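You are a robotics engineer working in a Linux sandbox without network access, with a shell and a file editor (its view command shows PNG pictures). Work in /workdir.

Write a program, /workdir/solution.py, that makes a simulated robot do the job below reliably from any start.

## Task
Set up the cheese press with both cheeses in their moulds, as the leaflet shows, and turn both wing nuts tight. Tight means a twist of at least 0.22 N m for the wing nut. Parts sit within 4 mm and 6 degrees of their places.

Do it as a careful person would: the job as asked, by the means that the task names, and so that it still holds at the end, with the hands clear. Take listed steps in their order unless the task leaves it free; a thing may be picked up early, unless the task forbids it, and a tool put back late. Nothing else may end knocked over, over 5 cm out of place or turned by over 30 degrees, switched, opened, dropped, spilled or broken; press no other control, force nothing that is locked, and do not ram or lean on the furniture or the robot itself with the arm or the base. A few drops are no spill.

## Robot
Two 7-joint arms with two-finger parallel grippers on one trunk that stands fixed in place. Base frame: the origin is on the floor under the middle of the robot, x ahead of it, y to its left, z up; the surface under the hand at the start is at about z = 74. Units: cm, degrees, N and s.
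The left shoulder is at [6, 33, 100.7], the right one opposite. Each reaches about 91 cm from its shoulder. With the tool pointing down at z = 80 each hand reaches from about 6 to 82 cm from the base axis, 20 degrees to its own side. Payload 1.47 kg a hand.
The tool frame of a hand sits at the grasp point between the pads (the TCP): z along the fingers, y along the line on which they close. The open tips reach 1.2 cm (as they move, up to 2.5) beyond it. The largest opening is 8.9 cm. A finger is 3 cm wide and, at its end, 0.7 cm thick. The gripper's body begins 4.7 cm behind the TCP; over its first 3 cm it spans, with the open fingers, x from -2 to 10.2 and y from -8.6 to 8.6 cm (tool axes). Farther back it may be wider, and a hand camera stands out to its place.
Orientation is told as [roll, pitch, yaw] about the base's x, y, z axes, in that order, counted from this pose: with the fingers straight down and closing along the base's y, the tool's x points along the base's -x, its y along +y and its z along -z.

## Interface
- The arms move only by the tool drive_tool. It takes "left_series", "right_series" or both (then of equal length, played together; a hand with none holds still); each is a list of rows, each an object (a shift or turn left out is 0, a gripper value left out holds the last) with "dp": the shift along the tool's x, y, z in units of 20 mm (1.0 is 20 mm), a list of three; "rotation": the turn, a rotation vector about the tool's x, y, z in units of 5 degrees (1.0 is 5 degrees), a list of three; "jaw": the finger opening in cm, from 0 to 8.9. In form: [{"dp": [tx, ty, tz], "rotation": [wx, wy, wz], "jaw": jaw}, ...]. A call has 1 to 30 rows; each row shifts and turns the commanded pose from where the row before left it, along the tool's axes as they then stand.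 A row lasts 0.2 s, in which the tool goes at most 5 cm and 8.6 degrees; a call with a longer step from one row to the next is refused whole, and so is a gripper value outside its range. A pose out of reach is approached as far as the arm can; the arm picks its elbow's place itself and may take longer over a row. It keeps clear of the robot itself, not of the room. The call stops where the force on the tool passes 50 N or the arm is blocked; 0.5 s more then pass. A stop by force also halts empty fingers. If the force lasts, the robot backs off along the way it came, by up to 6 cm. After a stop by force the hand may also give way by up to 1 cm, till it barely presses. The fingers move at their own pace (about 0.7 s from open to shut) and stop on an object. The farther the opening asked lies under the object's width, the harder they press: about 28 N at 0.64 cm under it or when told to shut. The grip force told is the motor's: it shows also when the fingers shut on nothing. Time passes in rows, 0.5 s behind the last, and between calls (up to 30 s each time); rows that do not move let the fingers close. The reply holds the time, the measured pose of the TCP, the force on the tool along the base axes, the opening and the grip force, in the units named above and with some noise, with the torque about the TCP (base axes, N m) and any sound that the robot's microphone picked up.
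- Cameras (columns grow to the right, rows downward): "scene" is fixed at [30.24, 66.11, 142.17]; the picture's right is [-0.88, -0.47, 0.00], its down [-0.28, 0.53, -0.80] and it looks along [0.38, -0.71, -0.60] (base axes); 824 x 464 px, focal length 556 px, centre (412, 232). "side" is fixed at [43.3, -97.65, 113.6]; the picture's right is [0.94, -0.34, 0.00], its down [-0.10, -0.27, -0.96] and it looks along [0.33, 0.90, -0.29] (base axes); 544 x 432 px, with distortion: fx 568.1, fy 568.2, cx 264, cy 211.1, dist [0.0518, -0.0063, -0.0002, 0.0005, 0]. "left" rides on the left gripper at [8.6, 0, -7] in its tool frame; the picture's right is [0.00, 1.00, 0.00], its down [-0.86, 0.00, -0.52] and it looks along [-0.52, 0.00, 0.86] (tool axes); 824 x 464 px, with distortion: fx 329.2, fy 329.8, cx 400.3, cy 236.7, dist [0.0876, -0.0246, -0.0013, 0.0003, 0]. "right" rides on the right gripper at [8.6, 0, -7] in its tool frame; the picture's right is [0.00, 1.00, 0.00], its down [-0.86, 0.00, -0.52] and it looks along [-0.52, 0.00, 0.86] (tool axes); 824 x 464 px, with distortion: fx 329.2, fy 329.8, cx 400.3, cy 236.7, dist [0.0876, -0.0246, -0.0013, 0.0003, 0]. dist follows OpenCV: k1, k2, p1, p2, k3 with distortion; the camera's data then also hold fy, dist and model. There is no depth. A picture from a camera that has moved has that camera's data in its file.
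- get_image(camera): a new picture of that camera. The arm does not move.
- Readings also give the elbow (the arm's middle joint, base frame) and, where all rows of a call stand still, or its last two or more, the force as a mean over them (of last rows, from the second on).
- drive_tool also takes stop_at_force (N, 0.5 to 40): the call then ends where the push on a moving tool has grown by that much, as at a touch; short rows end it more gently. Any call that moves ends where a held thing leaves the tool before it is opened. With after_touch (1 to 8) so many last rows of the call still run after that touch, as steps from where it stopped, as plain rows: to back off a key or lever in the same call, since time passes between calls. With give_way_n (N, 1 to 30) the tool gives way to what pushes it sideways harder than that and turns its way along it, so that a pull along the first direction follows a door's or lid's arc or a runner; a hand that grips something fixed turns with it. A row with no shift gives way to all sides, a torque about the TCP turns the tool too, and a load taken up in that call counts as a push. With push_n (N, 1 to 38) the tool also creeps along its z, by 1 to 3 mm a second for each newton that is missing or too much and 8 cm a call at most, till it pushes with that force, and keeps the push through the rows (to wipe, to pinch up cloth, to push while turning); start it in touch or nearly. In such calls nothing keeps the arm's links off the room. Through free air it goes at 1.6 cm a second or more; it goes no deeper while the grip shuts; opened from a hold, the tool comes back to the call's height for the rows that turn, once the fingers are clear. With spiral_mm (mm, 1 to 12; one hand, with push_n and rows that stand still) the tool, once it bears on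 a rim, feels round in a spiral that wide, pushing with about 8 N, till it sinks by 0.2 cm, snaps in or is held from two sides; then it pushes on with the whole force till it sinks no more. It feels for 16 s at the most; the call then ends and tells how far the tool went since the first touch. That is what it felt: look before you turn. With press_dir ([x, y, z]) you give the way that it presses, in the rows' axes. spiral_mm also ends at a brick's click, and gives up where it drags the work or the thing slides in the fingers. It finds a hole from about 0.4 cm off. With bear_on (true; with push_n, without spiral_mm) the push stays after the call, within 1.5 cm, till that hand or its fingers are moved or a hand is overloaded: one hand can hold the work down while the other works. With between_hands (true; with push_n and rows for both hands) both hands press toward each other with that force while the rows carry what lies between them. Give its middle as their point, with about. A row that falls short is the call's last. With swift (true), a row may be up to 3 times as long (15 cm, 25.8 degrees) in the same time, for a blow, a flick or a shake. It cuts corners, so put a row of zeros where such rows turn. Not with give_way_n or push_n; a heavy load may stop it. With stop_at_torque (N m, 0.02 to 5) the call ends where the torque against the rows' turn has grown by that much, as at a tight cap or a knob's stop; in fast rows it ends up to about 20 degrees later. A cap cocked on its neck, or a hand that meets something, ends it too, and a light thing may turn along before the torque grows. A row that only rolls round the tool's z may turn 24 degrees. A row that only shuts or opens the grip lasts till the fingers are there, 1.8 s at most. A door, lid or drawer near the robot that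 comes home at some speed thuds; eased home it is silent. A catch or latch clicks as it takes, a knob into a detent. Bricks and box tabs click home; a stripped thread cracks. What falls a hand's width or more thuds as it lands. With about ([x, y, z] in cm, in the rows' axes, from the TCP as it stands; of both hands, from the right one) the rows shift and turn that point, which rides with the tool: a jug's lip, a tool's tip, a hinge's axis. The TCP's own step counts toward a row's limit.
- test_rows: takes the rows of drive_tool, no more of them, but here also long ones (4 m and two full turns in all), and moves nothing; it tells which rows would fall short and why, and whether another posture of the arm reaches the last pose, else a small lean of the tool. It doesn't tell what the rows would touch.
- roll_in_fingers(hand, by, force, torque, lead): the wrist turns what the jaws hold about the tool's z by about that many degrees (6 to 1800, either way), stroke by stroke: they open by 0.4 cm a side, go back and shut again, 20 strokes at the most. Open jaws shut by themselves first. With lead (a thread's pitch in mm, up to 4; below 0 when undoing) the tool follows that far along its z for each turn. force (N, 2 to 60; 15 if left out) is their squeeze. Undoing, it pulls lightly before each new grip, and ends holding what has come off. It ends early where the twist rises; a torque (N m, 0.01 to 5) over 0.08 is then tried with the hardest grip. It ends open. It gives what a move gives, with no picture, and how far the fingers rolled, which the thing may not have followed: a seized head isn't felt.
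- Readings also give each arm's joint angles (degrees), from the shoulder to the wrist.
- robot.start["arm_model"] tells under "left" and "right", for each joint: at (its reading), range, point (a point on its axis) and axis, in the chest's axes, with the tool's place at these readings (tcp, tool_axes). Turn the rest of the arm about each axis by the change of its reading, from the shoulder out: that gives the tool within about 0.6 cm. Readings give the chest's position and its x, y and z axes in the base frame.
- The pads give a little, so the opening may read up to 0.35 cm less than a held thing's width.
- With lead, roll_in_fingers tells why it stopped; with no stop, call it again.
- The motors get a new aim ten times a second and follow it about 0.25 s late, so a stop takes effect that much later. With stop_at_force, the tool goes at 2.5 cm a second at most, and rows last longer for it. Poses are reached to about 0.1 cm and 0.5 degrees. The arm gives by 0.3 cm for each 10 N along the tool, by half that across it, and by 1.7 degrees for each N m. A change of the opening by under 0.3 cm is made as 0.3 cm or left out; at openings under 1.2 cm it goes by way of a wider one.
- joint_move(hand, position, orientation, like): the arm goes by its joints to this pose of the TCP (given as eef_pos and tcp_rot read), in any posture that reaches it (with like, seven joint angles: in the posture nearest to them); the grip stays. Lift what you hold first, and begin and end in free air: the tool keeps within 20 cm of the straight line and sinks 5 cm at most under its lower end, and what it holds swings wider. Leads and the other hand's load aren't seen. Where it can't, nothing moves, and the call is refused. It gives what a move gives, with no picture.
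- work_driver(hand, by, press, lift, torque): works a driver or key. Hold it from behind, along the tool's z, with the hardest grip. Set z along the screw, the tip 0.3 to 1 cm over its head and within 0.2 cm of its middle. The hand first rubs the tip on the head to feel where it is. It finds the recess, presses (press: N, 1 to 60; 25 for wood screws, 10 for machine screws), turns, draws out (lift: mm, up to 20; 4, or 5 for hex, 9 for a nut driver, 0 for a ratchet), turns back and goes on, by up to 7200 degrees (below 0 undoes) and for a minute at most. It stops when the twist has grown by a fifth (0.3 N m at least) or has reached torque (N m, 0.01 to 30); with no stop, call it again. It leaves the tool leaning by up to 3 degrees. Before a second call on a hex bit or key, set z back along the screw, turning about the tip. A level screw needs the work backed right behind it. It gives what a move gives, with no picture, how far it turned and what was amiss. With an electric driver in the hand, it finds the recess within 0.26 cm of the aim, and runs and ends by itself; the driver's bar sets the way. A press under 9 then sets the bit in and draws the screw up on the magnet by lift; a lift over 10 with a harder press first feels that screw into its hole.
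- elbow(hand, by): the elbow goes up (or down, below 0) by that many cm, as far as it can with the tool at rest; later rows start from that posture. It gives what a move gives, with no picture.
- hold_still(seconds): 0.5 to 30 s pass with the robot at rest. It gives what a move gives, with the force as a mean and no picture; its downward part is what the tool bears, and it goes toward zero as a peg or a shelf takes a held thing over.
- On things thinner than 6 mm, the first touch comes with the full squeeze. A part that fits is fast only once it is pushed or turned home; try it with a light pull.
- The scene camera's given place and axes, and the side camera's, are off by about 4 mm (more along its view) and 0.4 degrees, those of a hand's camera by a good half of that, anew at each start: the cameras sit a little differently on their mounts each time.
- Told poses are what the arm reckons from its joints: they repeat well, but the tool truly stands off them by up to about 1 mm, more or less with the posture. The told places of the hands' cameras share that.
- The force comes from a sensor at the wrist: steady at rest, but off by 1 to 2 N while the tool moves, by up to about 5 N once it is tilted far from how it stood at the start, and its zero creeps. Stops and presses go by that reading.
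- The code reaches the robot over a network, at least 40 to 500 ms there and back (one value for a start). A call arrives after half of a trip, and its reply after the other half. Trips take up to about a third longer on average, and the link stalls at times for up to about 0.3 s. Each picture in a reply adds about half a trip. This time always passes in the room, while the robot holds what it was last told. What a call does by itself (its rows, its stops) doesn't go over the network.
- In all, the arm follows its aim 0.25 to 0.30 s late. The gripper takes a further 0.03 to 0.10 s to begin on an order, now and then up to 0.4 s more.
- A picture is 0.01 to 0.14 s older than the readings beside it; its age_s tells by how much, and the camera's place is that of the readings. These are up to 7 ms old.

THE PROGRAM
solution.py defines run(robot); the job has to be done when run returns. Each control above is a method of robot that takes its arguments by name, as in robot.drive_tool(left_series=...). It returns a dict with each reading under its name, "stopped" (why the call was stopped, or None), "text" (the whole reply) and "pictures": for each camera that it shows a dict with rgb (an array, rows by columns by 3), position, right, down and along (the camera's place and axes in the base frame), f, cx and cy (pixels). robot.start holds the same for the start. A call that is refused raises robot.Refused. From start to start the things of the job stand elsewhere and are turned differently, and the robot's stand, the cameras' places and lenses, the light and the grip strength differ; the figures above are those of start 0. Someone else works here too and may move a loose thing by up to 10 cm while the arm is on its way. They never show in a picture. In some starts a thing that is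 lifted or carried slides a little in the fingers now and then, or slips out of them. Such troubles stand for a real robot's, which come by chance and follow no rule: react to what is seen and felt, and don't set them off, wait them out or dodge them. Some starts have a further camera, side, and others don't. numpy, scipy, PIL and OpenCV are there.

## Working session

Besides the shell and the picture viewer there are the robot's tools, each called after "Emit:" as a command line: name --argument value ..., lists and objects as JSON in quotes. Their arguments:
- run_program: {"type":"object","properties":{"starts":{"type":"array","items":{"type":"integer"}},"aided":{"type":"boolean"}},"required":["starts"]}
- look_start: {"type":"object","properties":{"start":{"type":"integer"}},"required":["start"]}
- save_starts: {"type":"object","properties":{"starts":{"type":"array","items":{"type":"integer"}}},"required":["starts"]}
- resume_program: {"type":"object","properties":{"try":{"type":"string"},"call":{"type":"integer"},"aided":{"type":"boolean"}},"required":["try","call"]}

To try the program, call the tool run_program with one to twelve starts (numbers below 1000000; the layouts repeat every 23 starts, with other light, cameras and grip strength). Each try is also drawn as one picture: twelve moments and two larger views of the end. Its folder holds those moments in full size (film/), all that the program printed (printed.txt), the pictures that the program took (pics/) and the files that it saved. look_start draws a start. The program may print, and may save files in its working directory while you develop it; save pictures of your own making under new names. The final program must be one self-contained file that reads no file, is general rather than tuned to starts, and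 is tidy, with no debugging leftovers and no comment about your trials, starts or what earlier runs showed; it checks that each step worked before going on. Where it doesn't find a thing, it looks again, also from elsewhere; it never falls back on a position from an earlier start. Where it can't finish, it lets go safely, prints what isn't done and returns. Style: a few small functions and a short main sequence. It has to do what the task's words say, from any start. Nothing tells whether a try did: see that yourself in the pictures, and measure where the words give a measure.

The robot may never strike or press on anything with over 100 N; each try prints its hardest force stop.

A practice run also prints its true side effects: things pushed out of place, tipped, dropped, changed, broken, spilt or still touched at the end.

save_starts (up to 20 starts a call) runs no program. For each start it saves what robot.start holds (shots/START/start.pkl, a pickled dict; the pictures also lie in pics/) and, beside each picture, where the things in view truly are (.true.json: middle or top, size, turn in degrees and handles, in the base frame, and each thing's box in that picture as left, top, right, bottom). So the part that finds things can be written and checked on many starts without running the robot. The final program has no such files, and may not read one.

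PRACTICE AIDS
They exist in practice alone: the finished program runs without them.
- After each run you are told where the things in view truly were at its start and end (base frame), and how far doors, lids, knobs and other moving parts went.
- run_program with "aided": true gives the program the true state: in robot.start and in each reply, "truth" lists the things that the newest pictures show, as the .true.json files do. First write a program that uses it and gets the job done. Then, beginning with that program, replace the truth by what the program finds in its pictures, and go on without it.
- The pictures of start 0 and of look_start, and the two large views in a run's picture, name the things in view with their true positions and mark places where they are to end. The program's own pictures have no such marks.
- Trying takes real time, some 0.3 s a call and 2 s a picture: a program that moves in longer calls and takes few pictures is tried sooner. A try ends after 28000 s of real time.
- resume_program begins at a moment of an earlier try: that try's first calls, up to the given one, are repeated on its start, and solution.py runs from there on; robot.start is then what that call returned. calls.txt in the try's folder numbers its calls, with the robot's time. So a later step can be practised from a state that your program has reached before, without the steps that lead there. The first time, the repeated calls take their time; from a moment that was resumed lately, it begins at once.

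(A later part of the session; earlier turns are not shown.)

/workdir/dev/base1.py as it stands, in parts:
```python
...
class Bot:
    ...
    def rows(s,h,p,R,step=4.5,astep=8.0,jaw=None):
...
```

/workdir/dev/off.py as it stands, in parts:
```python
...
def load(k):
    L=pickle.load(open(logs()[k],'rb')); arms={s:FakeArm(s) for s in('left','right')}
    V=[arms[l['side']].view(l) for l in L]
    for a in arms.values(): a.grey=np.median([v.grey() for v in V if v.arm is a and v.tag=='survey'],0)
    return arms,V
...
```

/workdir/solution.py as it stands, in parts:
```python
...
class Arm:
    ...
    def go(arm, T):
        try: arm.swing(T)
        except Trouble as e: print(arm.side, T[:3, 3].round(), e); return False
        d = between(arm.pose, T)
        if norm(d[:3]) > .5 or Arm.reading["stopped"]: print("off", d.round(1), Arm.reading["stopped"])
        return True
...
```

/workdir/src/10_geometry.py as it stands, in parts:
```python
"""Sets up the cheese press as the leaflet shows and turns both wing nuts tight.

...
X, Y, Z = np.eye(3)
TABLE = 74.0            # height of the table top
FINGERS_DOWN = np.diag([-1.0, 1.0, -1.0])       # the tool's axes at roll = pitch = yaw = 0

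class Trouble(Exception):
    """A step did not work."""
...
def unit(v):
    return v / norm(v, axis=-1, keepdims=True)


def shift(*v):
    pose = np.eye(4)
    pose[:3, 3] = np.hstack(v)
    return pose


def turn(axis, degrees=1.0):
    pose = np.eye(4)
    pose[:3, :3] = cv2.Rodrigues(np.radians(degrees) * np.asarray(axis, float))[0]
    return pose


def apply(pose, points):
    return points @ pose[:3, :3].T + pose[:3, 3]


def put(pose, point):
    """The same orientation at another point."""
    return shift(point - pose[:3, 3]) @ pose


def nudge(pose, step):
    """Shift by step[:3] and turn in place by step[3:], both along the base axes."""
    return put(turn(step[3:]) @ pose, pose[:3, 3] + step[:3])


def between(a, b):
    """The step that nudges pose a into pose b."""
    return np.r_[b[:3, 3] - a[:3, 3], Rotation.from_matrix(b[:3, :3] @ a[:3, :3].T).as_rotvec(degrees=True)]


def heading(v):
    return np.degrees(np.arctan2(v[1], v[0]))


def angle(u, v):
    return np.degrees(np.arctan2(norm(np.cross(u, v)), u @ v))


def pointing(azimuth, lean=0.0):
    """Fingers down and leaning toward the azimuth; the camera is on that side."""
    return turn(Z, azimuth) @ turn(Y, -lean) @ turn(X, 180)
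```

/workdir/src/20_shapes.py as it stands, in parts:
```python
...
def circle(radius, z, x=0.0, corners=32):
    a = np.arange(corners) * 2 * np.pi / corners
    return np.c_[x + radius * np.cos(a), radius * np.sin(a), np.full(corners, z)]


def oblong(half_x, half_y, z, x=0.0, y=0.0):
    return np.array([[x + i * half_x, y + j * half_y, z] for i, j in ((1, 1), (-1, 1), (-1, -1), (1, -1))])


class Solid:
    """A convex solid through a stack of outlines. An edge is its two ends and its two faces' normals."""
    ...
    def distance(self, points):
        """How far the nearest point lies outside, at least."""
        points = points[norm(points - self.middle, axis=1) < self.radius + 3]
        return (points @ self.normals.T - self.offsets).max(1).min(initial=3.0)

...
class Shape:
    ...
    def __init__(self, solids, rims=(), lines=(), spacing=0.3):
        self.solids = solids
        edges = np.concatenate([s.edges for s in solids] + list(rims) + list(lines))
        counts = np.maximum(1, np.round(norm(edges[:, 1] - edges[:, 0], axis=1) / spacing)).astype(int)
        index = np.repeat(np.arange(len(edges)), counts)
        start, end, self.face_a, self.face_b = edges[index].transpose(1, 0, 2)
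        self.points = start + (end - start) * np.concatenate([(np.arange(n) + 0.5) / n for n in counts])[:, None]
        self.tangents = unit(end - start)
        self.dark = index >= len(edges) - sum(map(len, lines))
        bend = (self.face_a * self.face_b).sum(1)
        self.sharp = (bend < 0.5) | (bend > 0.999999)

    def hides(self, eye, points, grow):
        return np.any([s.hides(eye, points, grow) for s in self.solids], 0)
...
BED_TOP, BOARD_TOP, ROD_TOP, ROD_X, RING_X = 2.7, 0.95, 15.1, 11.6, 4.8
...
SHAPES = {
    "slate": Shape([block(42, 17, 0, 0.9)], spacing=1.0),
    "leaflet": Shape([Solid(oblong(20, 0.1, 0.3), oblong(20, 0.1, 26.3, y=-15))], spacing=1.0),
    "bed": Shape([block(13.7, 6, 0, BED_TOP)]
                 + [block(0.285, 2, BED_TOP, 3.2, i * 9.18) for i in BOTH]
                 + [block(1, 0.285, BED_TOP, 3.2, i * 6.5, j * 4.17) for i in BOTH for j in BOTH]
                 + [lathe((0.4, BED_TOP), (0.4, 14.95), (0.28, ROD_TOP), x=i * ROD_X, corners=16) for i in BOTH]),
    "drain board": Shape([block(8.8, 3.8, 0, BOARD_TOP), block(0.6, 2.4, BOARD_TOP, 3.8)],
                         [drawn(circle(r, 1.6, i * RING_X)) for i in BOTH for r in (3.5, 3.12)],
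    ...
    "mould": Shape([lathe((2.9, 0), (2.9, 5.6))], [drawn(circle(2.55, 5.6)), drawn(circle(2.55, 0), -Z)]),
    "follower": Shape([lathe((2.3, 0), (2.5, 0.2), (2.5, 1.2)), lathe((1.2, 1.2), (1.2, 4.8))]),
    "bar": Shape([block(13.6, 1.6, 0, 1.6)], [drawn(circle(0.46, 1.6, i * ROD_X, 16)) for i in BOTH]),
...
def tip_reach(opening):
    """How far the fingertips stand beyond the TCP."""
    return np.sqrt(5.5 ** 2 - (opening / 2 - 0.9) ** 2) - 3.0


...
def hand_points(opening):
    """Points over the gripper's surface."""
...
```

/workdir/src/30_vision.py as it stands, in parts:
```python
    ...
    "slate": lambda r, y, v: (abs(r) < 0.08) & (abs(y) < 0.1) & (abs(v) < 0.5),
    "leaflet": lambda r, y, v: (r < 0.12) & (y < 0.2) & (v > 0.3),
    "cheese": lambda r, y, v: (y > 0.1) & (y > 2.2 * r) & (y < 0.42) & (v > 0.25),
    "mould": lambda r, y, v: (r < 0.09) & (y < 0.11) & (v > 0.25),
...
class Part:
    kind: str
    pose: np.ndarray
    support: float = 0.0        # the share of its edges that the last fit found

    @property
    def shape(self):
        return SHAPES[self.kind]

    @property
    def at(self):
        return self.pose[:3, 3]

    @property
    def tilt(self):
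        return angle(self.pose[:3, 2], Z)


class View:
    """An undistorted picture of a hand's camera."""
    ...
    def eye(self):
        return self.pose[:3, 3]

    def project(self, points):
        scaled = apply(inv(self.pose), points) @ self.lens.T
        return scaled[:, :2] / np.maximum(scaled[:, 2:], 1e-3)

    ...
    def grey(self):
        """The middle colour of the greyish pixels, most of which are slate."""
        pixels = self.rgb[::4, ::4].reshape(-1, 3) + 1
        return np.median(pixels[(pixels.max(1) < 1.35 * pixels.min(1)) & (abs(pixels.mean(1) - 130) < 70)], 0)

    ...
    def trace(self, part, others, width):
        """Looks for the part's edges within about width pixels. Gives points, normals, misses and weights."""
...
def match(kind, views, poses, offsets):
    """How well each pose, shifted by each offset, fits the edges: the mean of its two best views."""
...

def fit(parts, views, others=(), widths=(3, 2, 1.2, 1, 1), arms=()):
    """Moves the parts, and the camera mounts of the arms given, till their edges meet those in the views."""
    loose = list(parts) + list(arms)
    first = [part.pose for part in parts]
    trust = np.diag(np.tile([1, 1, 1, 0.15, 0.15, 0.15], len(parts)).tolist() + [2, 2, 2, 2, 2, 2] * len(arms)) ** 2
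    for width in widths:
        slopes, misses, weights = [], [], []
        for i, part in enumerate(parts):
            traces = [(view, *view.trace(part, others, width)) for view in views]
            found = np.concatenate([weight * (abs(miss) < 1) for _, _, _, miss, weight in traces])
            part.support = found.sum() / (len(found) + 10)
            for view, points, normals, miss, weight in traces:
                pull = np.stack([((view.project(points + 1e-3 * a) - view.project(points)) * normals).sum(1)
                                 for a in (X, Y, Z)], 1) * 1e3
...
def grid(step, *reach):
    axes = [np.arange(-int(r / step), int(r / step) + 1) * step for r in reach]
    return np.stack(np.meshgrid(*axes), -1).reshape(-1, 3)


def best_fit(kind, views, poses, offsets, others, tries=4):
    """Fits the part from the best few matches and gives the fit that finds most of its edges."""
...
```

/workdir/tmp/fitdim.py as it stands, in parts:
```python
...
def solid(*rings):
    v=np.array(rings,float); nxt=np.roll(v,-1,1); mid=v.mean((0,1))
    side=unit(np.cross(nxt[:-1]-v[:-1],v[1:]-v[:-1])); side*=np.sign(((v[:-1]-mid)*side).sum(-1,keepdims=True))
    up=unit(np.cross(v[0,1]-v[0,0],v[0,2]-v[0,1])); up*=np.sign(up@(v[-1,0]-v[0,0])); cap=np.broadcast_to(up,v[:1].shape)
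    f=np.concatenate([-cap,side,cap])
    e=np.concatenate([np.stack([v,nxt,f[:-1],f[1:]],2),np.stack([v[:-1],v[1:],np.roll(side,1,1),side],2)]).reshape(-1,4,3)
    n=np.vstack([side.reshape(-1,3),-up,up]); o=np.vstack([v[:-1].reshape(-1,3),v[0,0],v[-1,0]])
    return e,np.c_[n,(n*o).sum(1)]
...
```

View /workdir/tmp/a.png

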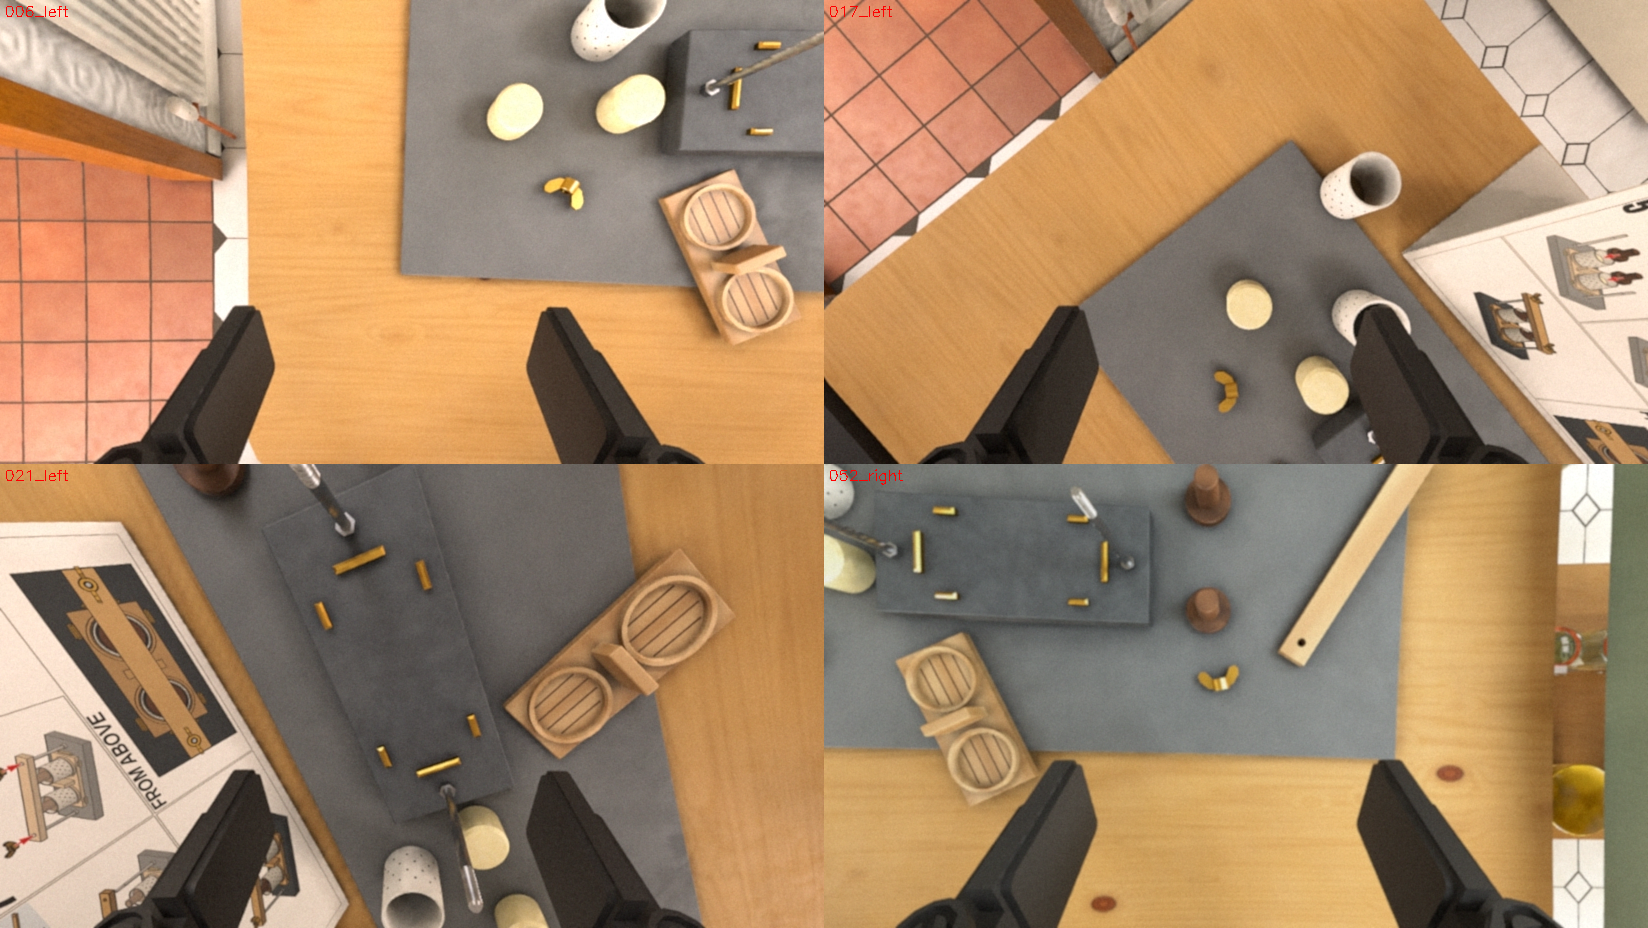

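```bash
cd /workdir && python3 - <<'E'
import re
def sub(path, old, new, count=1):
    s=open(path).read()
    assert old in s, (path, old)
    open(path,'w').write(s.replace(old,new,count))
sub('src/10_geometry.py','''TABLE = 74.0            # height of the table top
''','''TABLE, SLATE = 74.0, 74.9       # heights of the table top and of the slate on it
SAFE = 99.5                     # a TCP this high carries any part over the rods
''')
sub('src/20_shapes.py','''        self.sharp = (bend < 0.5) | (bend > 0.999999)
''','''        self.sharp = (bend < 0.5) | (bend > 0.999999)
        self.radius, self.height = norm(self.points[:, :2], axis=1).max(), self.points[:, 2].max()
''')
sub('src/20_shapes.py','Solid(oblong(20, 0.1, 0.3), oblong(20, 0.1, 26.3, y=-15))','Solid(oblong(23, 0.2, 0, y=-17.7), oblong(23, 0.2, 27, y=-32.5))')
sub('src/30_vision.py','''    "leaflet": lambda r, y, v: (r < 0.12) & (y < 0.2) & (v > 0.3),
''','')
sub('src/30_vision.py','''    @property
    def tilt(self):''','''    @property
    def middle(self):
        return apply(self.pose, self.shape.points.mean(0))

    @property
    def tilt(self):''')
sub('src/30_vision.py','''widths=(3, 2, 1.2, 1, 1), arms=()):
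    """Moves the parts, and the camera mounts of the arms given, till their edges meet those in the views."""''',
'''widths=(3, 2, 1.2, 1, 1), arms=(), resting=False):
    """Moves the parts, and the camera mounts of the arms given, till their edges meet those in the views.
    Resting parts keep their height and tilt."""''')
sub('src/30_vision.py','''    trust = np.diag(np.tile([1, 1, 1, 0.15, 0.15, 0.15], len(parts)).tolist() + [2, 2, 2, 2, 2, 2] * len(arms)) ** 2
''','''    firmness = [1, 1, 1e4, 1e4, 1e4, 0.15] if resting else [1, 1, 1, 0.15, 0.15, 0.15]
    trust = np.diag(firmness * len(parts) + [2] * 6 * len(arms)) ** 2
''')
E
cat > src/40_arm.py <<'E'
# ---------------------------------------------------------------- arms

STILL = {"dp": [0.0, 0.0, 0.0]}


class Arm:
    """One arm: its readings, its kinematics and its moves."""
    reading = {}        # the robot's latest reply, shared by both arms

    def __init__(self, robot, side):
        model, chest = robot.start["arm_model"][side], np.array(robot.start["chest position"])
        self.robot, self.side, self.sign = robot, side, 1 if side == "left" else -1
        self.home, self.limits = np.array(model["at"]), np.array(model["range"]) + [4, -4]
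        self.limits[3, 0] = 27          # short of a straight elbow
        self.pivots, self.axes = np.array(model["point"]) + chest, unit(np.array(model["axis"]))
        self.home_pose = shift(chest + model["tcp"])
        self.home_pose[:3, :3] = np.transpose(model["tool_axes"])
        self.mount = np.eye(4)          # how the camera sits off its told place
        self.load, self.hold = None, None       # the part held, and its pose in the tool's frame
        Arm.reading = robot.start

    def read(self, name):
        return np.array(Arm.reading[f"{self.side}_{name}"], float)

    @property
    def pose(self):
        pose = shift(self.read("eef_pos"))
        pose[:3, :3] = Rotation.from_euler("xyz", self.read("tcp_rot"), degrees=True).as_matrix() @ FINGERS_DOWN
        return pose

    @property
    def gap(self):
        return float(self.read("finger_gap"))

    def bearing(self, point):
        return heading(point - self.pivots[0])

    def twist(self, tool):
        """How far the camera's side is turned from straight away from the shoulder."""
        return (heading(np.cross(Z, tool[:3, 1])) - self.bearing(tool[:3, 3]) + 180) % 360 - 180

    def strain(self, tool):
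        """A cost for how far the wrist is twisted and how far out it stands."""
        return (self.twist(tool) / 130) ** 2 + ((norm((apply(tool, -25 * Z) - self.pivots[0])[:2]) - 45) / 25) ** 2

    def forward(self, joints):
        """The tool's pose and the pivots and axes of the joints."""
        pose, pivots, axes = np.eye(4), [], []
        for pivot, axis, change in zip(self.pivots, self.axes, joints - self.home):
            pivots.append(apply(pose, pivot))
            axes.append(pose[:3, :3] @ axis)
            pose = pose @ shift(pivot) @ turn(axis, change) @ shift(-pivot)
        return pose @ self.home_pose, np.array(pivots), np.array(axes)

    def posture(self, goal):
        """Joint angles with the elbow up that reach the goal, or None."""
        joints = np.array([-self.sign * self.bearing(goal[:3, 3]), 15, 0, 100, 0, 50, self.sign * self.twist(goal)])
        ease = np.array([1, 1, 0.3, 1, 1, 1, 1])
        for _ in range(40):
            joints = np.clip(joints, *self.limits.T)
            pose, pivots, axes = self.forward(joints)
            error = between(pose, goal) * [1, 1, 1, 0.35, 0.35, 0.35]
            if norm(error) < 0.02:
                return joints
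            slope = np.vstack([np.cross(axes, pose[:3, 3] - pivots).T, 20 * axes.T]) * ease
            step = np.degrees(slope.T @ np.linalg.solve(slope @ slope.T + np.eye(6), error)) * ease
            joints = joints + step * min(1, 25 / abs(step).max())
        return None

    def hover(self, goal, height=SAFE):
        """The goal raised to the height and drawn back till it is within reach, or None."""
        high = shift(0, 0, max(height - goal[2, 3], 0)) @ goal
        back = unit((self.pivots[0] - goal[:3, 3]) * [1, 1, 0])
        poses = (shift(back * cm) @ high for cm in (0, 2, 4, 6, 9, 12))
        return next((pose for pose in poses if self.posture(pose) is not None), None)

    def call(self, control, **arguments):
        """Uses a control of the robot; tells whether it was stopped."""
        try:
            Arm.reading = getattr(self.robot, control)(**arguments)
        except self.robot.Refused as refusal:
            raise Trouble(f"a move was refused: {refusal}")
        if self.load:
            self.load.pose = self.pose @ self.hold
            if self.gap < 0.6:
                part, self.load = self.load, None
                raise Trouble(f"the {part.kind} slipped out of the fingers")
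        return bool(Arm.reading["stopped"])

    def swing(self, goal):
        """Goes through free air by the joints."""
        joints = None if goal is None else self.posture(goal)
        if joints is None:
            raise Trouble("a pose is out of reach")
        angles = Rotation.from_matrix(goal[:3, :3] @ FINGERS_DOWN).as_euler("xyz", degrees=True)
        if self.call("joint_move", hand=self.side, position=goal[:3, 3].tolist(), orientation=angles.tolist(),
                     like=joints.tolist()):
            raise Trouble(Arm.reading["stopped"])

    def play(self, rows, **options):
        """Plays rows; tells whether they were stopped."""
        return any(self.call("drive_tool", **{f"{self.side}_series": rows[first:first + 30]}, **options)
                   for first in range(0, len(rows), 30))

    def line(self, goal, step=2.5, **options):
        """Goes straight to the goal, step cm a row; tells whether it was stopped."""
        start = self.pose
        way = between(start, goal)
        count = int(max(norm(way[:3]) / step, norm(way[3:]) / 6)) + 1
        axes = [nudge(start, way * i / count)[:3, :3] for i in range(count)]
        return self.play([{"dp": (way[:3] @ a / count / 2).tolist(), "rotation": (way[3:] @ a / count / 5).tolist()}
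                          for a in axes] + [STILL], **options)

    def glide(self, goal):
        """Goes slowly to a goal near other things, where nothing should be in the way."""
        if self.line(goal, 0.5, stop_at_force=7) or norm(between(self.pose, goal)[:3]) > 0.8:
            raise Trouble(Arm.reading["stopped"] or "the arm fell short")

    def feel(self, goal, force=3):
        """Goes very slowly toward the goal till it touches; gives the way that is left."""
        self.line(goal, 0.12, stop_at_force=force)
        return norm(between(self.pose, goal)[:3])

    def jaws(self, opening):
        self.play([{"jaw": float(np.clip(opening, 0, 8.9))}])


E
cat > src/50_bench.py <<'E'
# ---------------------------------------------------------------- the bench

STOCK = {"slate": 1, "bed": 1, "drain board": 1, "cheese": 2, "mould": 2, "follower": 2, "bar": 1, "wing nut": 2}
ROUND = ("cheese", "mould", "follower")
SEEN = {"slate": 0.4, "bed": 0.3}       # the support that counts as seen; else 0.5


def seen(part):
    return part.support > SEEN.get(part.kind, 0.5)


def attitudes(kind, fallen):
    """The ways in which a kind can rest, at the origin and on the plane z = 0."""
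    yaws = {"slate": range(78, 103), "bar": range(0, 180, 3), "wing nut": range(0, 180, 15)}
    turns = [turn(Z, yaw) for yaw in ([0] if kind in ROUND else yaws.get(kind, range(0, 180, 4)))]
    if kind == "wing nut" or (fallen and kind in ROUND):
        sides = {"wing nut": [(90, 0), (90, 17), (90, -17), (125, 0), (65, 0)][:5 if fallen else 1],
                 "follower": [(-70, 0)]}
        turns += [turn(Z, yaw) @ turn(X, pitch) @ turn(Z, roll)
                  for yaw in range(0, 360, 15) for pitch, roll in sides.get(kind, [(90, 0)])]
    clouds = [apply(pose, SHAPES[kind].points) for pose in turns]
    return [shift(-cloud[:, :2].mean(0), -cloud[:, 2].min()) @ pose for pose, cloud in zip(turns, clouds)]


def aim(point, azimuth, lean, distance):
    """The tool pose whose camera has the point at that distance, just above the middle of its picture."""
    return put(pointing(azimuth, lean), point) @ shift(distance * np.array([0.44, 0, -0.9]) - [8.6, 0, -7])


def cheapest(options, guess, extra):
    """The least of guess + extra and its option; the dear extra is only worked out where it can matter."""
    least, best = np.inf, None
    for cost, option in sorted(((guess(option), option) for option in options), key=lambda pair: pair[0]):
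        if cost >= least:
            break
        cost += extra(option)
        if cost < least:
            least, best = cost, option
    return least, best


class Bench:
    """Both arms, and where everything is believed to be."""

    def __init__(self, robot):
        self.arms = [Arm(robot, side) for side in ("left", "right")]
        self.parts = []

    def all(self, kind):
        return [part for part in self.parts if part.kind == kind]

    def one(self, kind):
        return self.all(kind)[0]

    def besides(self, part):
        return [other for other in self.parts if other is not part]

    # ---- moving about

    def rise(self, arm):
        """Up to the safe height."""
        goal = arm.hover(arm.pose) if arm.pose[2, 3] < SAFE - 3 else None
        if goal is not None and arm.line(goal):
            raise Trouble(Arm.reading["stopped"])

    def park(self, arm):
        home = put(pointing(0), np.array([36, 42 * arm.sign, 106]))
        if norm(between(arm.pose, home)[:3]) > 3:
            self.rise(arm)
            arm.swing(home)

    def travel(self, arm, goal):
        """To a pose, by way of the safe height, with the other arm out of the way."""
        self.park(self.arms[1 - self.arms.index(arm)])
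        self.rise(arm)
        arm.swing(arm.hover(goal))
        way = between(arm.pose, goal)
        if norm(way[:3]) > 6 and arm.line(nudge(goal, -way * 5 / norm(way[:3]))):
            raise Trouble(Arm.reading["stopped"])
        if norm(way[:3]) > 0.5:
            arm.glide(goal)

    def crowding(self, points, without=()):
        """A cost for how near the points come to things; infinite where they would touch."""
        room = [points[:, 2].min() - TABLE]
        for part in self.parts:
            if part not in without:
                local = apply(inv(part.pose), points)
                room += [solid.distance(local) for solid in part.shape.solids]
                if part.kind == "slate":        # what stands beyond the ends of the table is not known
                    room.append(np.maximum(53 - abs(local[:, 0]), local[:, 2] - 18).min())
        return np.inf if min(room) < 0.15 else (np.maximum(1.5 - np.array(room), 0) ** 2).sum()

    def awkwardness(self, arm, tools, opening, part, hold=None):
        """A cost for coming down to the first of the tool poses, with the part in hand if hold is given,
        and going on through the others; infinite where that can't be done."""
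        hand = hand_points(opening)
        loaded = hand if hold is None else np.vstack([hand, apply(hold, part.shape.points)])
        cost = self.crowding(apply(tools[0], loaded), [part])
        cost += sum(self.crowding(apply(tool, hand), [part]) for tool in tools[1:])
        if cost == np.inf or any(arm.posture(tool) is None for tool in tools):
            return np.inf
        above = arm.hover(tools[0])
        if above is None:
            return np.inf
        way = between(tools[0], above)
        if norm(way[:2]) > 1:
            cost += max(self.crowding(apply(nudge(tools[0], way * k), loaded), [part]) for k in (0.2, 0.4, 0.6))
        return cost + norm(way[:2]) / 6

    # ---- finding things

    def view_over(self, arm, point, azimuth, lean=30, distance=40):
        goal = arm.hover(aim(point, azimuth, lean, distance))
        if goal is None:
            return []
        self.travel(arm, goal)
        return [View(arm)]

    def overview(self, step_aside):
        """Pictures of the whole table from above."""
        return [view for arm in self.arms for x, y, azimuth in ((51, 32, 0), (51, 8, 0), (64, 10, -45), (66, 30, 50))
                for view in self.view_over(arm, np.array([x + step_aside, (y - step_aside) * arm.sign, TABLE]),
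                                           azimuth * arm.sign)]

    def views_around(self, point):
        """Pictures of a place from three sides."""
        arm = min(self.arms, key=lambda arm: norm(point - arm.pivots[0]))
        return [view for twist, lean in ((-60, 40), (0, 30), (60, 40))
                for view in self.view_over(arm, point, arm.bearing(point) + twist, lean, 33)]

    def refit(self, part, views, reach=0.45, turns=(np.eye(4),), levels=(TABLE, SLATE)):
        """Fits the part anew near its believed pose, also turned; tells whether it is seen there.
        A part that seems to stand level at one of the levels is taken to stand just so."""
        others = self.besides(part)
        poses = [shift(part.middle) @ rotation @ shift(-part.middle) @ part.pose for rotation in turns]
        best = best_fit(part.kind, views, poses, grid(reach / 3.01, reach, reach, reach * 0.7), others)
        fit([part], views, others)
        if best.support > part.support + 0.02:
            part.pose, part.support = best.pose, best.support
        level = min(levels, key=lambda z: abs(z - part.at[2]))
        if abs(level - part.at[2]) < 0.35 and np.radians(part.tilt) * part.shape.radius < 0.2:
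            part.pose = shift(*part.at[:2], level) @ turn(Z, heading(part.pose[:3, 0]))
            fit([part], views, others, (2, 1.2, 1), resting=True)
        return seen(part)

    def best_candidate(self, kind, views, middle, reach, fallen=False):
        """The best fit among the places that look most like the kind and that no known part explains."""
        heights = [TABLE] if kind == "slate" else [TABLE, SLATE, SLATE + BED_TOP + 0.5] if fallen else [SLATE]
        offsets = np.vstack([grid(0.6, *reach, 0) + [0, 0, z - SLATE] for z in heights])
        for part in self.parts:
            local = apply(inv(part.pose), offsets + [*middle[:2], SLATE])
            if part.kind == kind:
                offsets = offsets[norm((offsets + middle - part.middle)[:, :2], axis=1) > 3]
            elif part.kind == "bed":
                on_bed = (abs(local[:, :2]) < [13.7, 6]).all(1)
                offsets = offsets[on_bed == (offsets[:, 2] > 1)]
        poses = [shift(*middle[:2], SLATE) @ pose for pose in attitudes(kind, fallen)]
        scores, found = match(kind, views, poses, offsets), []
        for _ in range(3):
            i, j = np.unravel_index(scores.argmax(), scores.shape)
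            part = Part(kind, shift(offsets[j]) @ poses[i])
            facing = sorted(views, key=lambda view: angle(part.at - view.eye, view.pose[:3, :3] @ [0, -0.2, 1]))
            self.refit(part, facing[:3], 0.9)
            found.append((scores[i, j] * part.support, part))
            scores[:, norm((offsets - offsets[j])[:, :2], axis=1) < 3] = 0
        return max(found, key=lambda pair: pair[0])[1]

    def search(self, part):
        """Finds a part that is not where it was believed to be: near there, else anywhere."""
        self.parts.remove(part)
        try:
            for step_aside in (None, 0, -6, 6):
                if step_aside is None:
                    below = np.r_[part.middle[:2], SLATE]
                    found = self.best_candidate(part.kind, self.views_around(below), below, (13, 13), True)
                else:
                    found = self.best_candidate(part.kind, self.overview(step_aside), *WHOLE_TABLE, True)
                if seen(found):
                    part.pose, part.support = found.pose, found.support
                    return
            raise Trouble(f"the {part.kind} can't be found")
        finally:
            self.parts.append(part)

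    def take_stock(self, kinds, views):
        for kind in kinds:
            while len(self.all(kind)) < STOCK[kind]:
                self.parts.append(self.best_candidate(kind, views, *WHOLE_TABLE))
                if not seen(self.parts[-1]):
                    self.search(self.parts[-1])

    def calibrate(self, views):
        """Finds how each camera sits on its hand, from pictures of the bed and the drain board with the hand turned."""
        top = self.one("bed").at + BED_TOP * Z
        views = views + [view for arm in self.arms[::-1] for twist, lean in ((-80, 15), (0, 45), (80, 15))
                         for view in self.view_over(arm, top, arm.bearing(top) + twist, lean, 28)]
        fit(self.parts, views, self.parts, (5, 4, 3, 2, 1.5, 1, 1), self.arms)
        for part in self.parts:
            self.refit(part, views)
        fit(self.parts, views, self.parts, (2, 1.5, 1, 1), self.arms)

    def survey(self):
        """Finds all the parts. The bed's x axis is made to point to the left."""
        views = self.overview(0)
        for arm in self.arms:
            arm.grey = np.median([view.grey() for view in views if view.arm is arm], 0)
        self.take_stock(["bed", "drain board"], views)
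        self.calibrate(views)
        self.take_stock(STOCK, views)
        self.parts.append(Part("leaflet", self.one("slate").pose))


WHOLE_TABLE = np.array([62, -3, SLATE]), (28, 58)


E
cat > src/60_handling.py <<'E'
# ---------------------------------------------------------------- handling

@dataclass
class Grip:
    width: float            # between the fingers
    low: float              # height of the fingertips' lowest corner over the part's underside
    middle: float           # height at which the tool's axis crosses the part's
    azimuths: range         # the sides from which the part can be taken
    lean: float             # the lean from which the camera sees best
    along: float = 0.0      # how far toward the camera from the part's middle


ANY_SIDE = range(0, 360, 15)
GRIPS = {"drain board": Grip(1.2, 1.85, 2.9, range(90, 360, 180), 25), "cheese": Grip(4.9, 1.1, 2.3, ANY_SIDE, 25),
         "mould": Grip(5.8, 2.0, 3.8, ANY_SIDE, 25), "follower": Grip(2.4, 2.35, 3.7, ANY_SIDE, 20),
         "bar": Grip(3.2, 0.35, 0.9, range(0, 360, 180), 30, 2), "wing nut": Grip(1.8, 0.35, 0.9, range(0, 360, 180), 0)}
RING = BED_TOP + BOARD_TOP
# For each kind: the height of its place over the slate, how deep it goes into it, and how far its place is from the middle
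PLACES = {"drain board": (BED_TOP, 0.5, 0), "cheese": (RING, 0.65, RING_X), "mould": (RING, 3.6, RING_X),
          "follower": (RING + 3.6, 2.0, RING_X), "bar": (RING + 8.4, ROD_TOP - RING - 8.4, 0),
          "wing nut": (ROD_TOP - 0.6, 0.6, ROD_X)}


def grasp(kind, azimuth, lean):
    """The tool's pose in the frame of a part that it holds."""
    grip, radians = GRIPS[kind], np.radians(lean)
    beyond = (grip.middle - grip.low - 1.5 * np.sin(radians)) / np.cos(radians)
    return (turn(Z, azimuth) @ shift(grip.along, 0, grip.middle) @ pointing(0, lean)
            @ shift(0, 0, beyond - tip_reach(grip.width)))


def pick_path(part, tool):
    """The pose from which the part is looked at, and the one in which it is gripped."""
    return [shift(part.pose[:3, 2] * (part.shape.height - GRIPS[part.kind].low + 1.5)) @ tool, tool]


def place_path(kind, tool):
    """The poses in which a held part is compared with its place, is about to enter it and is in it."""
    depth, back = PLACES[kind][1], unit(np.cross(tool[:3, 1], Z))
    return [shift(3 * back + (depth + 2) * Z) @ tool, shift(0, 0, depth + 0.6) @ tool, tool]


class Press(Bench):
    """The press as it is put together. A place is a kind and an end: 1 left, -1 right, 0 the middle."""

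    def __init__(self, robot):
        super().__init__(robot)
        self.seated = {}

    def loose(self, kind):
        return [part for part in self.all(kind) if part not in self.seated.values()]

    def guides(self, kind, end):
        """The parts that show where a place is, and their heights."""
        places = {"cheese": [("drain board", 0)], "mould": [("drain board", 0), ("cheese", end)],
                  "follower": [("mould", end)]}.get(kind, [])
        return [(self.seated[place], SLATE + PLACES[place[0]][0]) for place in places] or [(self.one("bed"), SLATE)]

    def seat(self, kind, end):
        """Where a part is to go."""
        height, _, out = PLACES[kind]
        middles = []
        for guide, _ in self.guides(kind, end):
            lengthwise = guide.pose[:3, 0] * np.sign(guide.pose[1, 0])
            middles.append(guide.at + lengthwise * end * out * (guide.kind not in ROUND))
        return shift(*np.mean(middles, 0)[:2], SLATE + height) @ turn(Z, heading(self.one("bed").pose[:3, 0]))

    def look_at_place(self, kind, end, views):
        """Refits the guides of a place. Where they have moved, the whole press has."""
        for number, (guide, level) in enumerate(self.guides(kind, end)):
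            before = guide.pose
            if not self.refit(guide, views, levels=[level]):
                guide.pose = before
                if number == 0:
                    raise Trouble(f"the {guide.kind} is not seen where it was")

    def plan_end(self, arm, part, pose, lean, placing):
        """The cheapest azimuth for taking the part at a pose, or for putting it there."""
        def tool(azimuth):
            return pose @ grasp(part.kind, azimuth, lean)

        def awkwardness(azimuth):
            width = GRIPS[part.kind].width
            if placing:
                return self.awkwardness(arm, place_path(part.kind, tool(azimuth)), width + 1, part,
                                        inv(grasp(part.kind, azimuth, lean)))
            return self.awkwardness(arm, pick_path(part, tool(azimuth)), width + 1.6, part)

        return cheapest(GRIPS[part.kind].azimuths, lambda azimuth: arm.strain(tool(azimuth)), awkwardness)

    def plan(self, parts, goal, arms):
        """Which arm takes which of the parts to the goal, with what lean and from which azimuths."""
        def ends(option):
            arm, part, lean = option
            taking, azimuths[option, 0] = self.plan_end(arm, part, part.pose, lean, False)
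            if taking == np.inf:
                return taking
            putting, azimuths[option, 1] = self.plan_end(arm, part, goal, lean, True)
            return taking + putting

        def guess(option):
            arm, part, lean = option
            return ((lean - GRIPS[part.kind].lean) / 12) ** 2 + norm(part.at - arm.pivots[0]) / 10

        azimuths = {}
        _, best = cheapest([(arm, part, lean) for arm in arms for part in parts for lean in (0, 5, 12, 20, 25, 30, 38)],
                           guess, ends)
        if best is None:
            raise Trouble(f"no way to take the {parts[0].kind} to its place")
        return *best, azimuths[best, 0], azimuths[best, 1]

    def pick(self, arm, part, tool_in_part):
        """Looks at the part from close by, grips it and lifts it."""
        width, believed = GRIPS[part.kind].width, part.pose
        self.rise(arm)
        arm.jaws(width + 1.6)
        self.travel(arm, pick_path(part, part.pose @ tool_in_part)[0])
        levels = [TABLE, SLATE, SLATE + PLACES[part.kind][0]]
        if not self.refit(part, [View(arm)], 0.9, levels=levels):
            part.pose = believed
            raise Trouble(f"the {part.kind} is not where it was")
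        above, tool = pick_path(part, part.pose @ tool_in_part)
        arm.line(above)
        arm.glide(tool)
        arm.jaws(0)
        if abs(arm.gap - width) > 0.4:
            arm.jaws(width + 1.6)
            raise Trouble(f"the fingers did not close on the {part.kind} as they should")
        arm.load, arm.hold = part, shift(0, 0, (inv(arm.pose) @ tool)[2, 3]) @ inv(tool_in_part)
        arm.line(above, 1)

    def release(self, arm):
        """Opens the fingers and lifts them clear."""
        part, arm.load = arm.load, None
        arm.jaws(arm.gap + 1.1)
        top = apply(part.pose, part.shape.points)[:, 2].max()
        arm.line(shift(0, 0, top + 1 - apply(arm.pose, hand_points(round(arm.gap, 1)))[:, 2].min()) @ arm.pose, 1)

    def insert(self, arm, end, azimuth):
        """Compares the held part with its place in one picture, and lowers it in till it bears."""
        part, kind = arm.load, arm.load.kind

        def path():
            turned = turn(Z, azimuth - heading(np.cross(Z, inv(arm.hold)[:3, 1])))
            goal = self.seat(kind, end) @ (turned if kind in ROUND else turn(Z, 180 * (turned[0, 0] < 0)))
            return place_path(kind, goal @ inv(arm.hold))

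        self.travel(arm, path()[0])
        for _ in range(3):
            views, expected = [View(arm)], part.pose
            slides = [turn(arm.pose[:3, 1], degrees) for degrees in range(-20, 21, 4)]
            if not self.refit(part, views, 0.9, slides, [part.at[2]]):
                raise Trouble(f"the {kind} is not seen in the fingers")
            arm.hold = inv(arm.pose) @ part.pose
            self.look_at_place(kind, end, views)
            look, entry, home = path()
            arm.line(shift(0, 0, look[2, 3] - entry[2, 3]) @ entry, 1)
            arm.glide(entry)
            if arm.feel(shift(0, 0, -0.5) @ home) < 0.5 + min(0.3, PLACES[kind][1] / 2):
                return
            arm.line(shift(0, 0, look[2, 3] - arm.pose[2, 3]) @ arm.pose, 1)
            arm.line(look, 1)
        raise Trouble(f"the {kind} does not go into its place")

    def check_seated(self, arm, part, end):
        views = [View(arm)]
        self.refit(part, views, levels=[SLATE + PLACES[part.kind][0]])
        self.look_at_place(part.kind, end, views)
        off = part.at - self.seat(part.kind, end)[:3, 3]
        if not seen(part) or norm(off) > 0.3 or part.tilt > 3:
            raise Trouble(f"the {part.kind} does not sit in its place")

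    def fit_part(self, kind, end):
        arm, part, lean, taking, putting = self.plan(self.loose(kind), self.seat(kind, end), self.arms)
        self.pick(arm, part, grasp(kind, taking, lean))
        self.insert(arm, end, putting)
        self.release(arm)
        self.check_seated(arm, part, end)
        self.seated[kind, end] = part


E
cat > src/90_run.py <<'E'
STEPS = [("drain board", 0), ("cheese", -1), ("cheese", 1), ("mould", -1), ("mould", 1), ("follower", 1),
         ("follower", -1), ("bar", 0)]


def run(robot):
    press = Press(robot)
    press.survey()
    for kind, end in STEPS:
        if (kind, end) not in press.seated:
            press.fit_part(kind, end)
    for arm in press.arms:
        press.park(arm)
E
cat > dev/tail.py <<'E'


# ================================================================ development tail
import pickle, time, base64, traceback
np.set_printoptions(suppress=True, linewidth=200, precision=2)
NAMES={'press bed':'bed','drain board':'drain board','cheese mould':'mould','small round cheese':'cheese','follower':'follower','press bar':'bar','wing nut':'wing nut','cheese press parts board':'slate'}
MID={'bed':7.55,'drain board':1.9,'mould':2.8,'cheese':1.8,'follower':2.4,'bar':.8,'wing nut':1.2,'slate':.45}
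LOG=open('log.txt','w'); DEPTH=[0]; VIEWS=[]
def log(*a): print('%4d %5.0f'%(Proxy.n,Arm.reading.get('time',0)),'  '*DEPTH[0],*a,file=LOG,flush=True)
def err(part):
    T=[t for t in Proxy.truth if NAMES.get(t['name'])==part.kind]
    if not T: return ''
    c=apply(part.pose,Z*MID[part.kind]); t=min(T,key=lambda t:norm(c-t['centre']))
    dy=(heading(part.pose[:3,0])-t['yaw']+90)%180-90 if part.kind not in ROUND else 0
    return 'err %s yaw %.1f tilt %.0f'%(c-t['centre'],dy,t['tilt'])
def show(p): return '%s %s y%.1f t%.1f s%.2f %s'%(p.kind,p.at,heading(p.pose[:3,0]),p.tilt,p.support,err(p))
class Proxy:
    n=0; truth=[]
    def __init__(s,r): s.r=r; s.Refused=r.Refused; s.start=r.start
    def __getattr__(s,name):
        def f(**k):
            Proxy.n+=1; o=getattr(s.r,name)(**k); Proxy.truth=o.get('truth',Proxy.truth)
            if name!='get_image' and (o['stopped'] or VERBOSE or 'sound' in o):
                h=k.get('hand') or ('left' if 'left_series' in k else 'right')
                log('.',name[:5],h[0],{a:b for a,b in k.items() if a.startswith(('stop','push','spir','give'))},o[h+'_eef_pos'],'gap',o[h+'_finger_gap'],o[h+'_grasp_force'],'F',o[h+'_contact_force'],'T',o[h+'_ft_torque'],(o['stopped'] or '')[:75],o.get('sound',''))
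            return o
        return f
def wrap(cls,name,after=None,before=None):
    inner=getattr(cls,name)
    def f(s,*a,**k):
        if before: before(s,*a,**k); DEPTH[0]+=1
        try: r=inner(s,*a,**k)
        except Trouble as e:
            if not getattr(e,'told',0): log('TROUBLE in',name,e); print(Proxy.n,'trouble',name,e); e.told=1
            raise
        finally:
            if before: DEPTH[0]-=1
        if after: after(s,r,*a,**k)
        return r
    setattr(cls,name,f)
def overlay(v,parts,name):
    im=cv2.resize(v.rgb[:,:,::-1].clip(0,255).astype(np.uint8),None,fx=1.5,fy=1.5,interpolation=cv2.INTER_CUBIC)
    for p in parts:
        if p.kind in('slate','leaflet'): continue
        P,n,m,w=v.trace(p,parts,1)
        for (a,b),mm,ww in zip((v.project(P)+.5)*1.5-.5,m,w): cv2.circle(im,(int(round(a)),int(round(b))),1,(0,255,0) if abs(mm)<1 and ww>.3 else (0,0,255),-1)
    cv2.imwrite(name,im,[cv2.IMWRITE_JPEG_QUALITY,80])
INCAND=[0]
def after_refit(s,r,part,views,*a,**k):
    if INCAND[0]: return
    log('refit',show(part))
    if len(views)==1: overlay(views[0],s.parts,'v%04d.jpg'%views[0].n)
def after_view(s,r,arm): s.n=Proxy.n; VIEWS.append(dict(n=s.n,side=arm.side,tool=s.tool,gap=arm.gap,truth=Proxy.truth))
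wrap(View,'__init__',after_view)
wrap(Bench,'refit',after_refit)
def cand_before(s,*a,**k): INCAND[0]=1
def cand_after(s,r,*a,**k): INCAND[0]=0; log('candidate',show(r))
wrap(Bench,'best_candidate',cand_after,cand_before)
wrap(Bench,'search',None,lambda s,p:(log('search',p.kind),print(Proxy.n,'search',p.kind)))
wrap(Press,'plan',lambda s,r,*a,**k:log('plan',r[0].side,r[1].at,r[2:]))
wrap(Arm,'feel',lambda s,r,*a,**k:log('feel left %.2f'%r,s.load and show(s.load)))
def checkpoint(s,*a,**k):
    log('==',*a)
    state=dict(parts=s.parts,seated=s.seated,arms=[(x.mount,x.grey) for x in s.arms],model=s.arms[0].robot.start['arm_model'],n=Proxy.n)
    state['parts']=[(p.kind,p.pose,p.support) for p in s.parts]; state['seated']={k:s.parts.index(p) for k,p in s.seated.items()}
    pickle.dump(state,open('ck%04d.pkl'%Proxy.n,'wb'))
wrap(Press,'fit_part',None,checkpoint)
for name in [n for n in ('pick','insert','release','check_seated','stand_up','shove','screw','tighten','recover','put_down','look_at_press') if hasattr(Press,n)]:
    wrap(Press,name,None,(lambda n:lambda s,*a,**k:log(n))(name))
final_run=run
def run(robot):
    t0=time.time(); robot=Proxy(robot)
    if RESUME:
        state=pickle.loads(base64.b64decode(RESUME)); robot.start=dict(robot.start,arm_model=state['model']); Proxy.n=state['n']
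        def survey(s):
            s.parts=[Part(*p) for p in state['parts']]; s.seated={k:s.parts[i] for k,i in state['seated'].items()}
            for x,(m,g) in zip(s.arms,state['arms']): x.mount,x.grey=m,g
        Bench.survey=survey
    try: (EXPERIMENT if 'EXPERIMENT' in globals() else final_run)(robot)
    except Exception: print(traceback.format_exc()[-900:]); log(traceback.format_exc())
    pickle.dump(VIEWS,open('views.pkl','wb'))
    print('calls',Proxy.n,'sim',Arm.reading['time'],'real %.0f'%(time.time()-t0))
E
cat > dev/mk.py <<'E'
"""mk.py [final] [-v] [ck=path] [x=experiment.py]"""
import sys,glob,base64
a=sys.argv[1:]
s=''.join(open(f).read() for f in sorted(glob.glob('/workdir/src/*.py')))
if 'final' not in a:
    ck=[x[3:] for x in a if x.startswith('ck=')]
    s+='\nVERBOSE=%r\nRESUME=%r\n'%('-v' in a,base64.b64encode(open(ck[0],'rb').read()) if ck else None)
    s+=open('/workdir/dev/tail.py').read()
    for x in a:
        if x.startswith('x='): s+=open(x[2:]).read()
compile(s,'solution.py','exec')
open('/workdir/solution.py','w').write(s)
E
python3 dev/mk.py -v; grep -i -m5 "sound\|heard" -r runs/*/printed.txt runs/*/calls.txt | head; head -5 runs/010_start3/calls.txt | cut -c1-200
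```

```text
runs/006_start0/printed.txt:open 53.6 [67.29, -22.69, 88.73] [-0.1, 0.1, -19.3] 5.62 0.1 [0.3, -0.7, -0.1] [0.11, 0.05, 0.0] None [([67.9, -23.6, 75.8], -4.0, 90)] ['heard: thud', 'stops so far: 1, the hardest at 81 N']
1 3.5 s joint_move
2 6.8 s joint_move
3 8.4 s joint_move
4 9.3 s drive_tool
5 9.4 s get_image
```

Emit:
run_program --starts '[0]' --aided true

```text
start 0: the program ran to its end; ended at 108 s after 46 calls; force stops 0; side effects: cp drain is still touched; picture: runs/011_start0/film.png
truly, at the start (base frame, cm): press bed middle [67.9, -11.1, 82.4], turned 87.0 degrees; drain board middle [50.1, -3.7, 76.8], turned -9.0 degrees; cheese mould middle [73.0, 11.3, 77.7], turned 93.0 degrees; small round cheese middle [64.0, 11.5, 76.7], turned -90.0 degrees; follower middle [74.5, -29.5, 77.3], turned -90.0 degrees; cheese mould middle [81.7, 26.1, 77.7], turned -3.0 degrees; small round cheese middle [63.1, 28.0, 76.7], turned -120.0 degrees; follower middle [63.8, -30.8, 77.3], turned -68.0 degrees; press bar middle [77.5, -41.0, 75.7], turned -17.0 degrees; wing nut middle [46.5, 6.9, 74.9], turned -31.0 degrees; wing nut middle [53.2, -24.6, 75.8], turned 83.0 degrees; cheese press parts board middle [65.5, -9.5, 74.4], turned -90.0 degrees
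truly, at the end (base frame, cm): press bed middle [67.9, -11.1, 82.4], turned 87.0 degrees; drain board middle [65.0, -11.0, 82.1], turned -93.0 degrees; cheese mould middle [73.0, 11.3, 77.7], turned 93.0 degrees; small round cheese middle [64.0, 11.5, 76.7], turned -90.0 degrees; follower middle [74.5, -29.5, 77.3], turned -90.0 degrees; cheese mould middle [81.7, 26.1, 77.7], turned -3.0 degrees; small round cheese middle [63.1, 28.0, 76.7], turned -120.0 degrees; follower middle [63.8, -30.8, 77.3], turned -68.0 degrees; press bar middle [77.5, -41.0, 75.7], turned -17.0 degrees; wing nut middle [46.5, 6.9, 74.9], turned -31.0 degrees; wing nut middle [53.3, -24.3, 75.8], turned 83.0 degrees; cheese press parts board middle [65.5, -9.5, 74.4], turned -90.0 degrees; cheese press leaflet middle [93.0, -9.8, 87.3], turned -89.0 degrees
46 trouble insert the drain board is not seen in the fingers
Traceback (most recent call last):
  File "solution.py", line 1026, in run
    try: (EXPERIMENT if 'EXPERIMENT' in globals() else final_run)(robot)
         ~~~~~~~~~~~~~~~~~~~~~~~~~~~~~~~~~~~~~~~~~~~~~~~~~~~~~~~~^^^^^^^
  File "solution.py", line 942, in run
    press.fit_part(kind, end)
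    ~~~~~~~~~~~~~~^^^^^^^^^^^
  File "solution.py", line 979, in f
    try: r=inner(s,*a,**k)
           ~~~~~^^^^^^^^^^
  File "solution.py", line 927, in fit_part
    self.insert(arm, end, putting)
    ~~~~~~~~~~~^^^^^^^^^^^^^^^^^^^
  File "solution.py", line 979, in f
    try: r=inner(s,*a,**k)
           ~~~~~^^^^^^^^^^
  File "solution.py", line 904, in insert
    raise Trouble(f"the {kind} is not seen in the fingers")
<run_path>.Trouble: the drain board is not seen in the fingers

calls 46 sim 107.2 real 118
```

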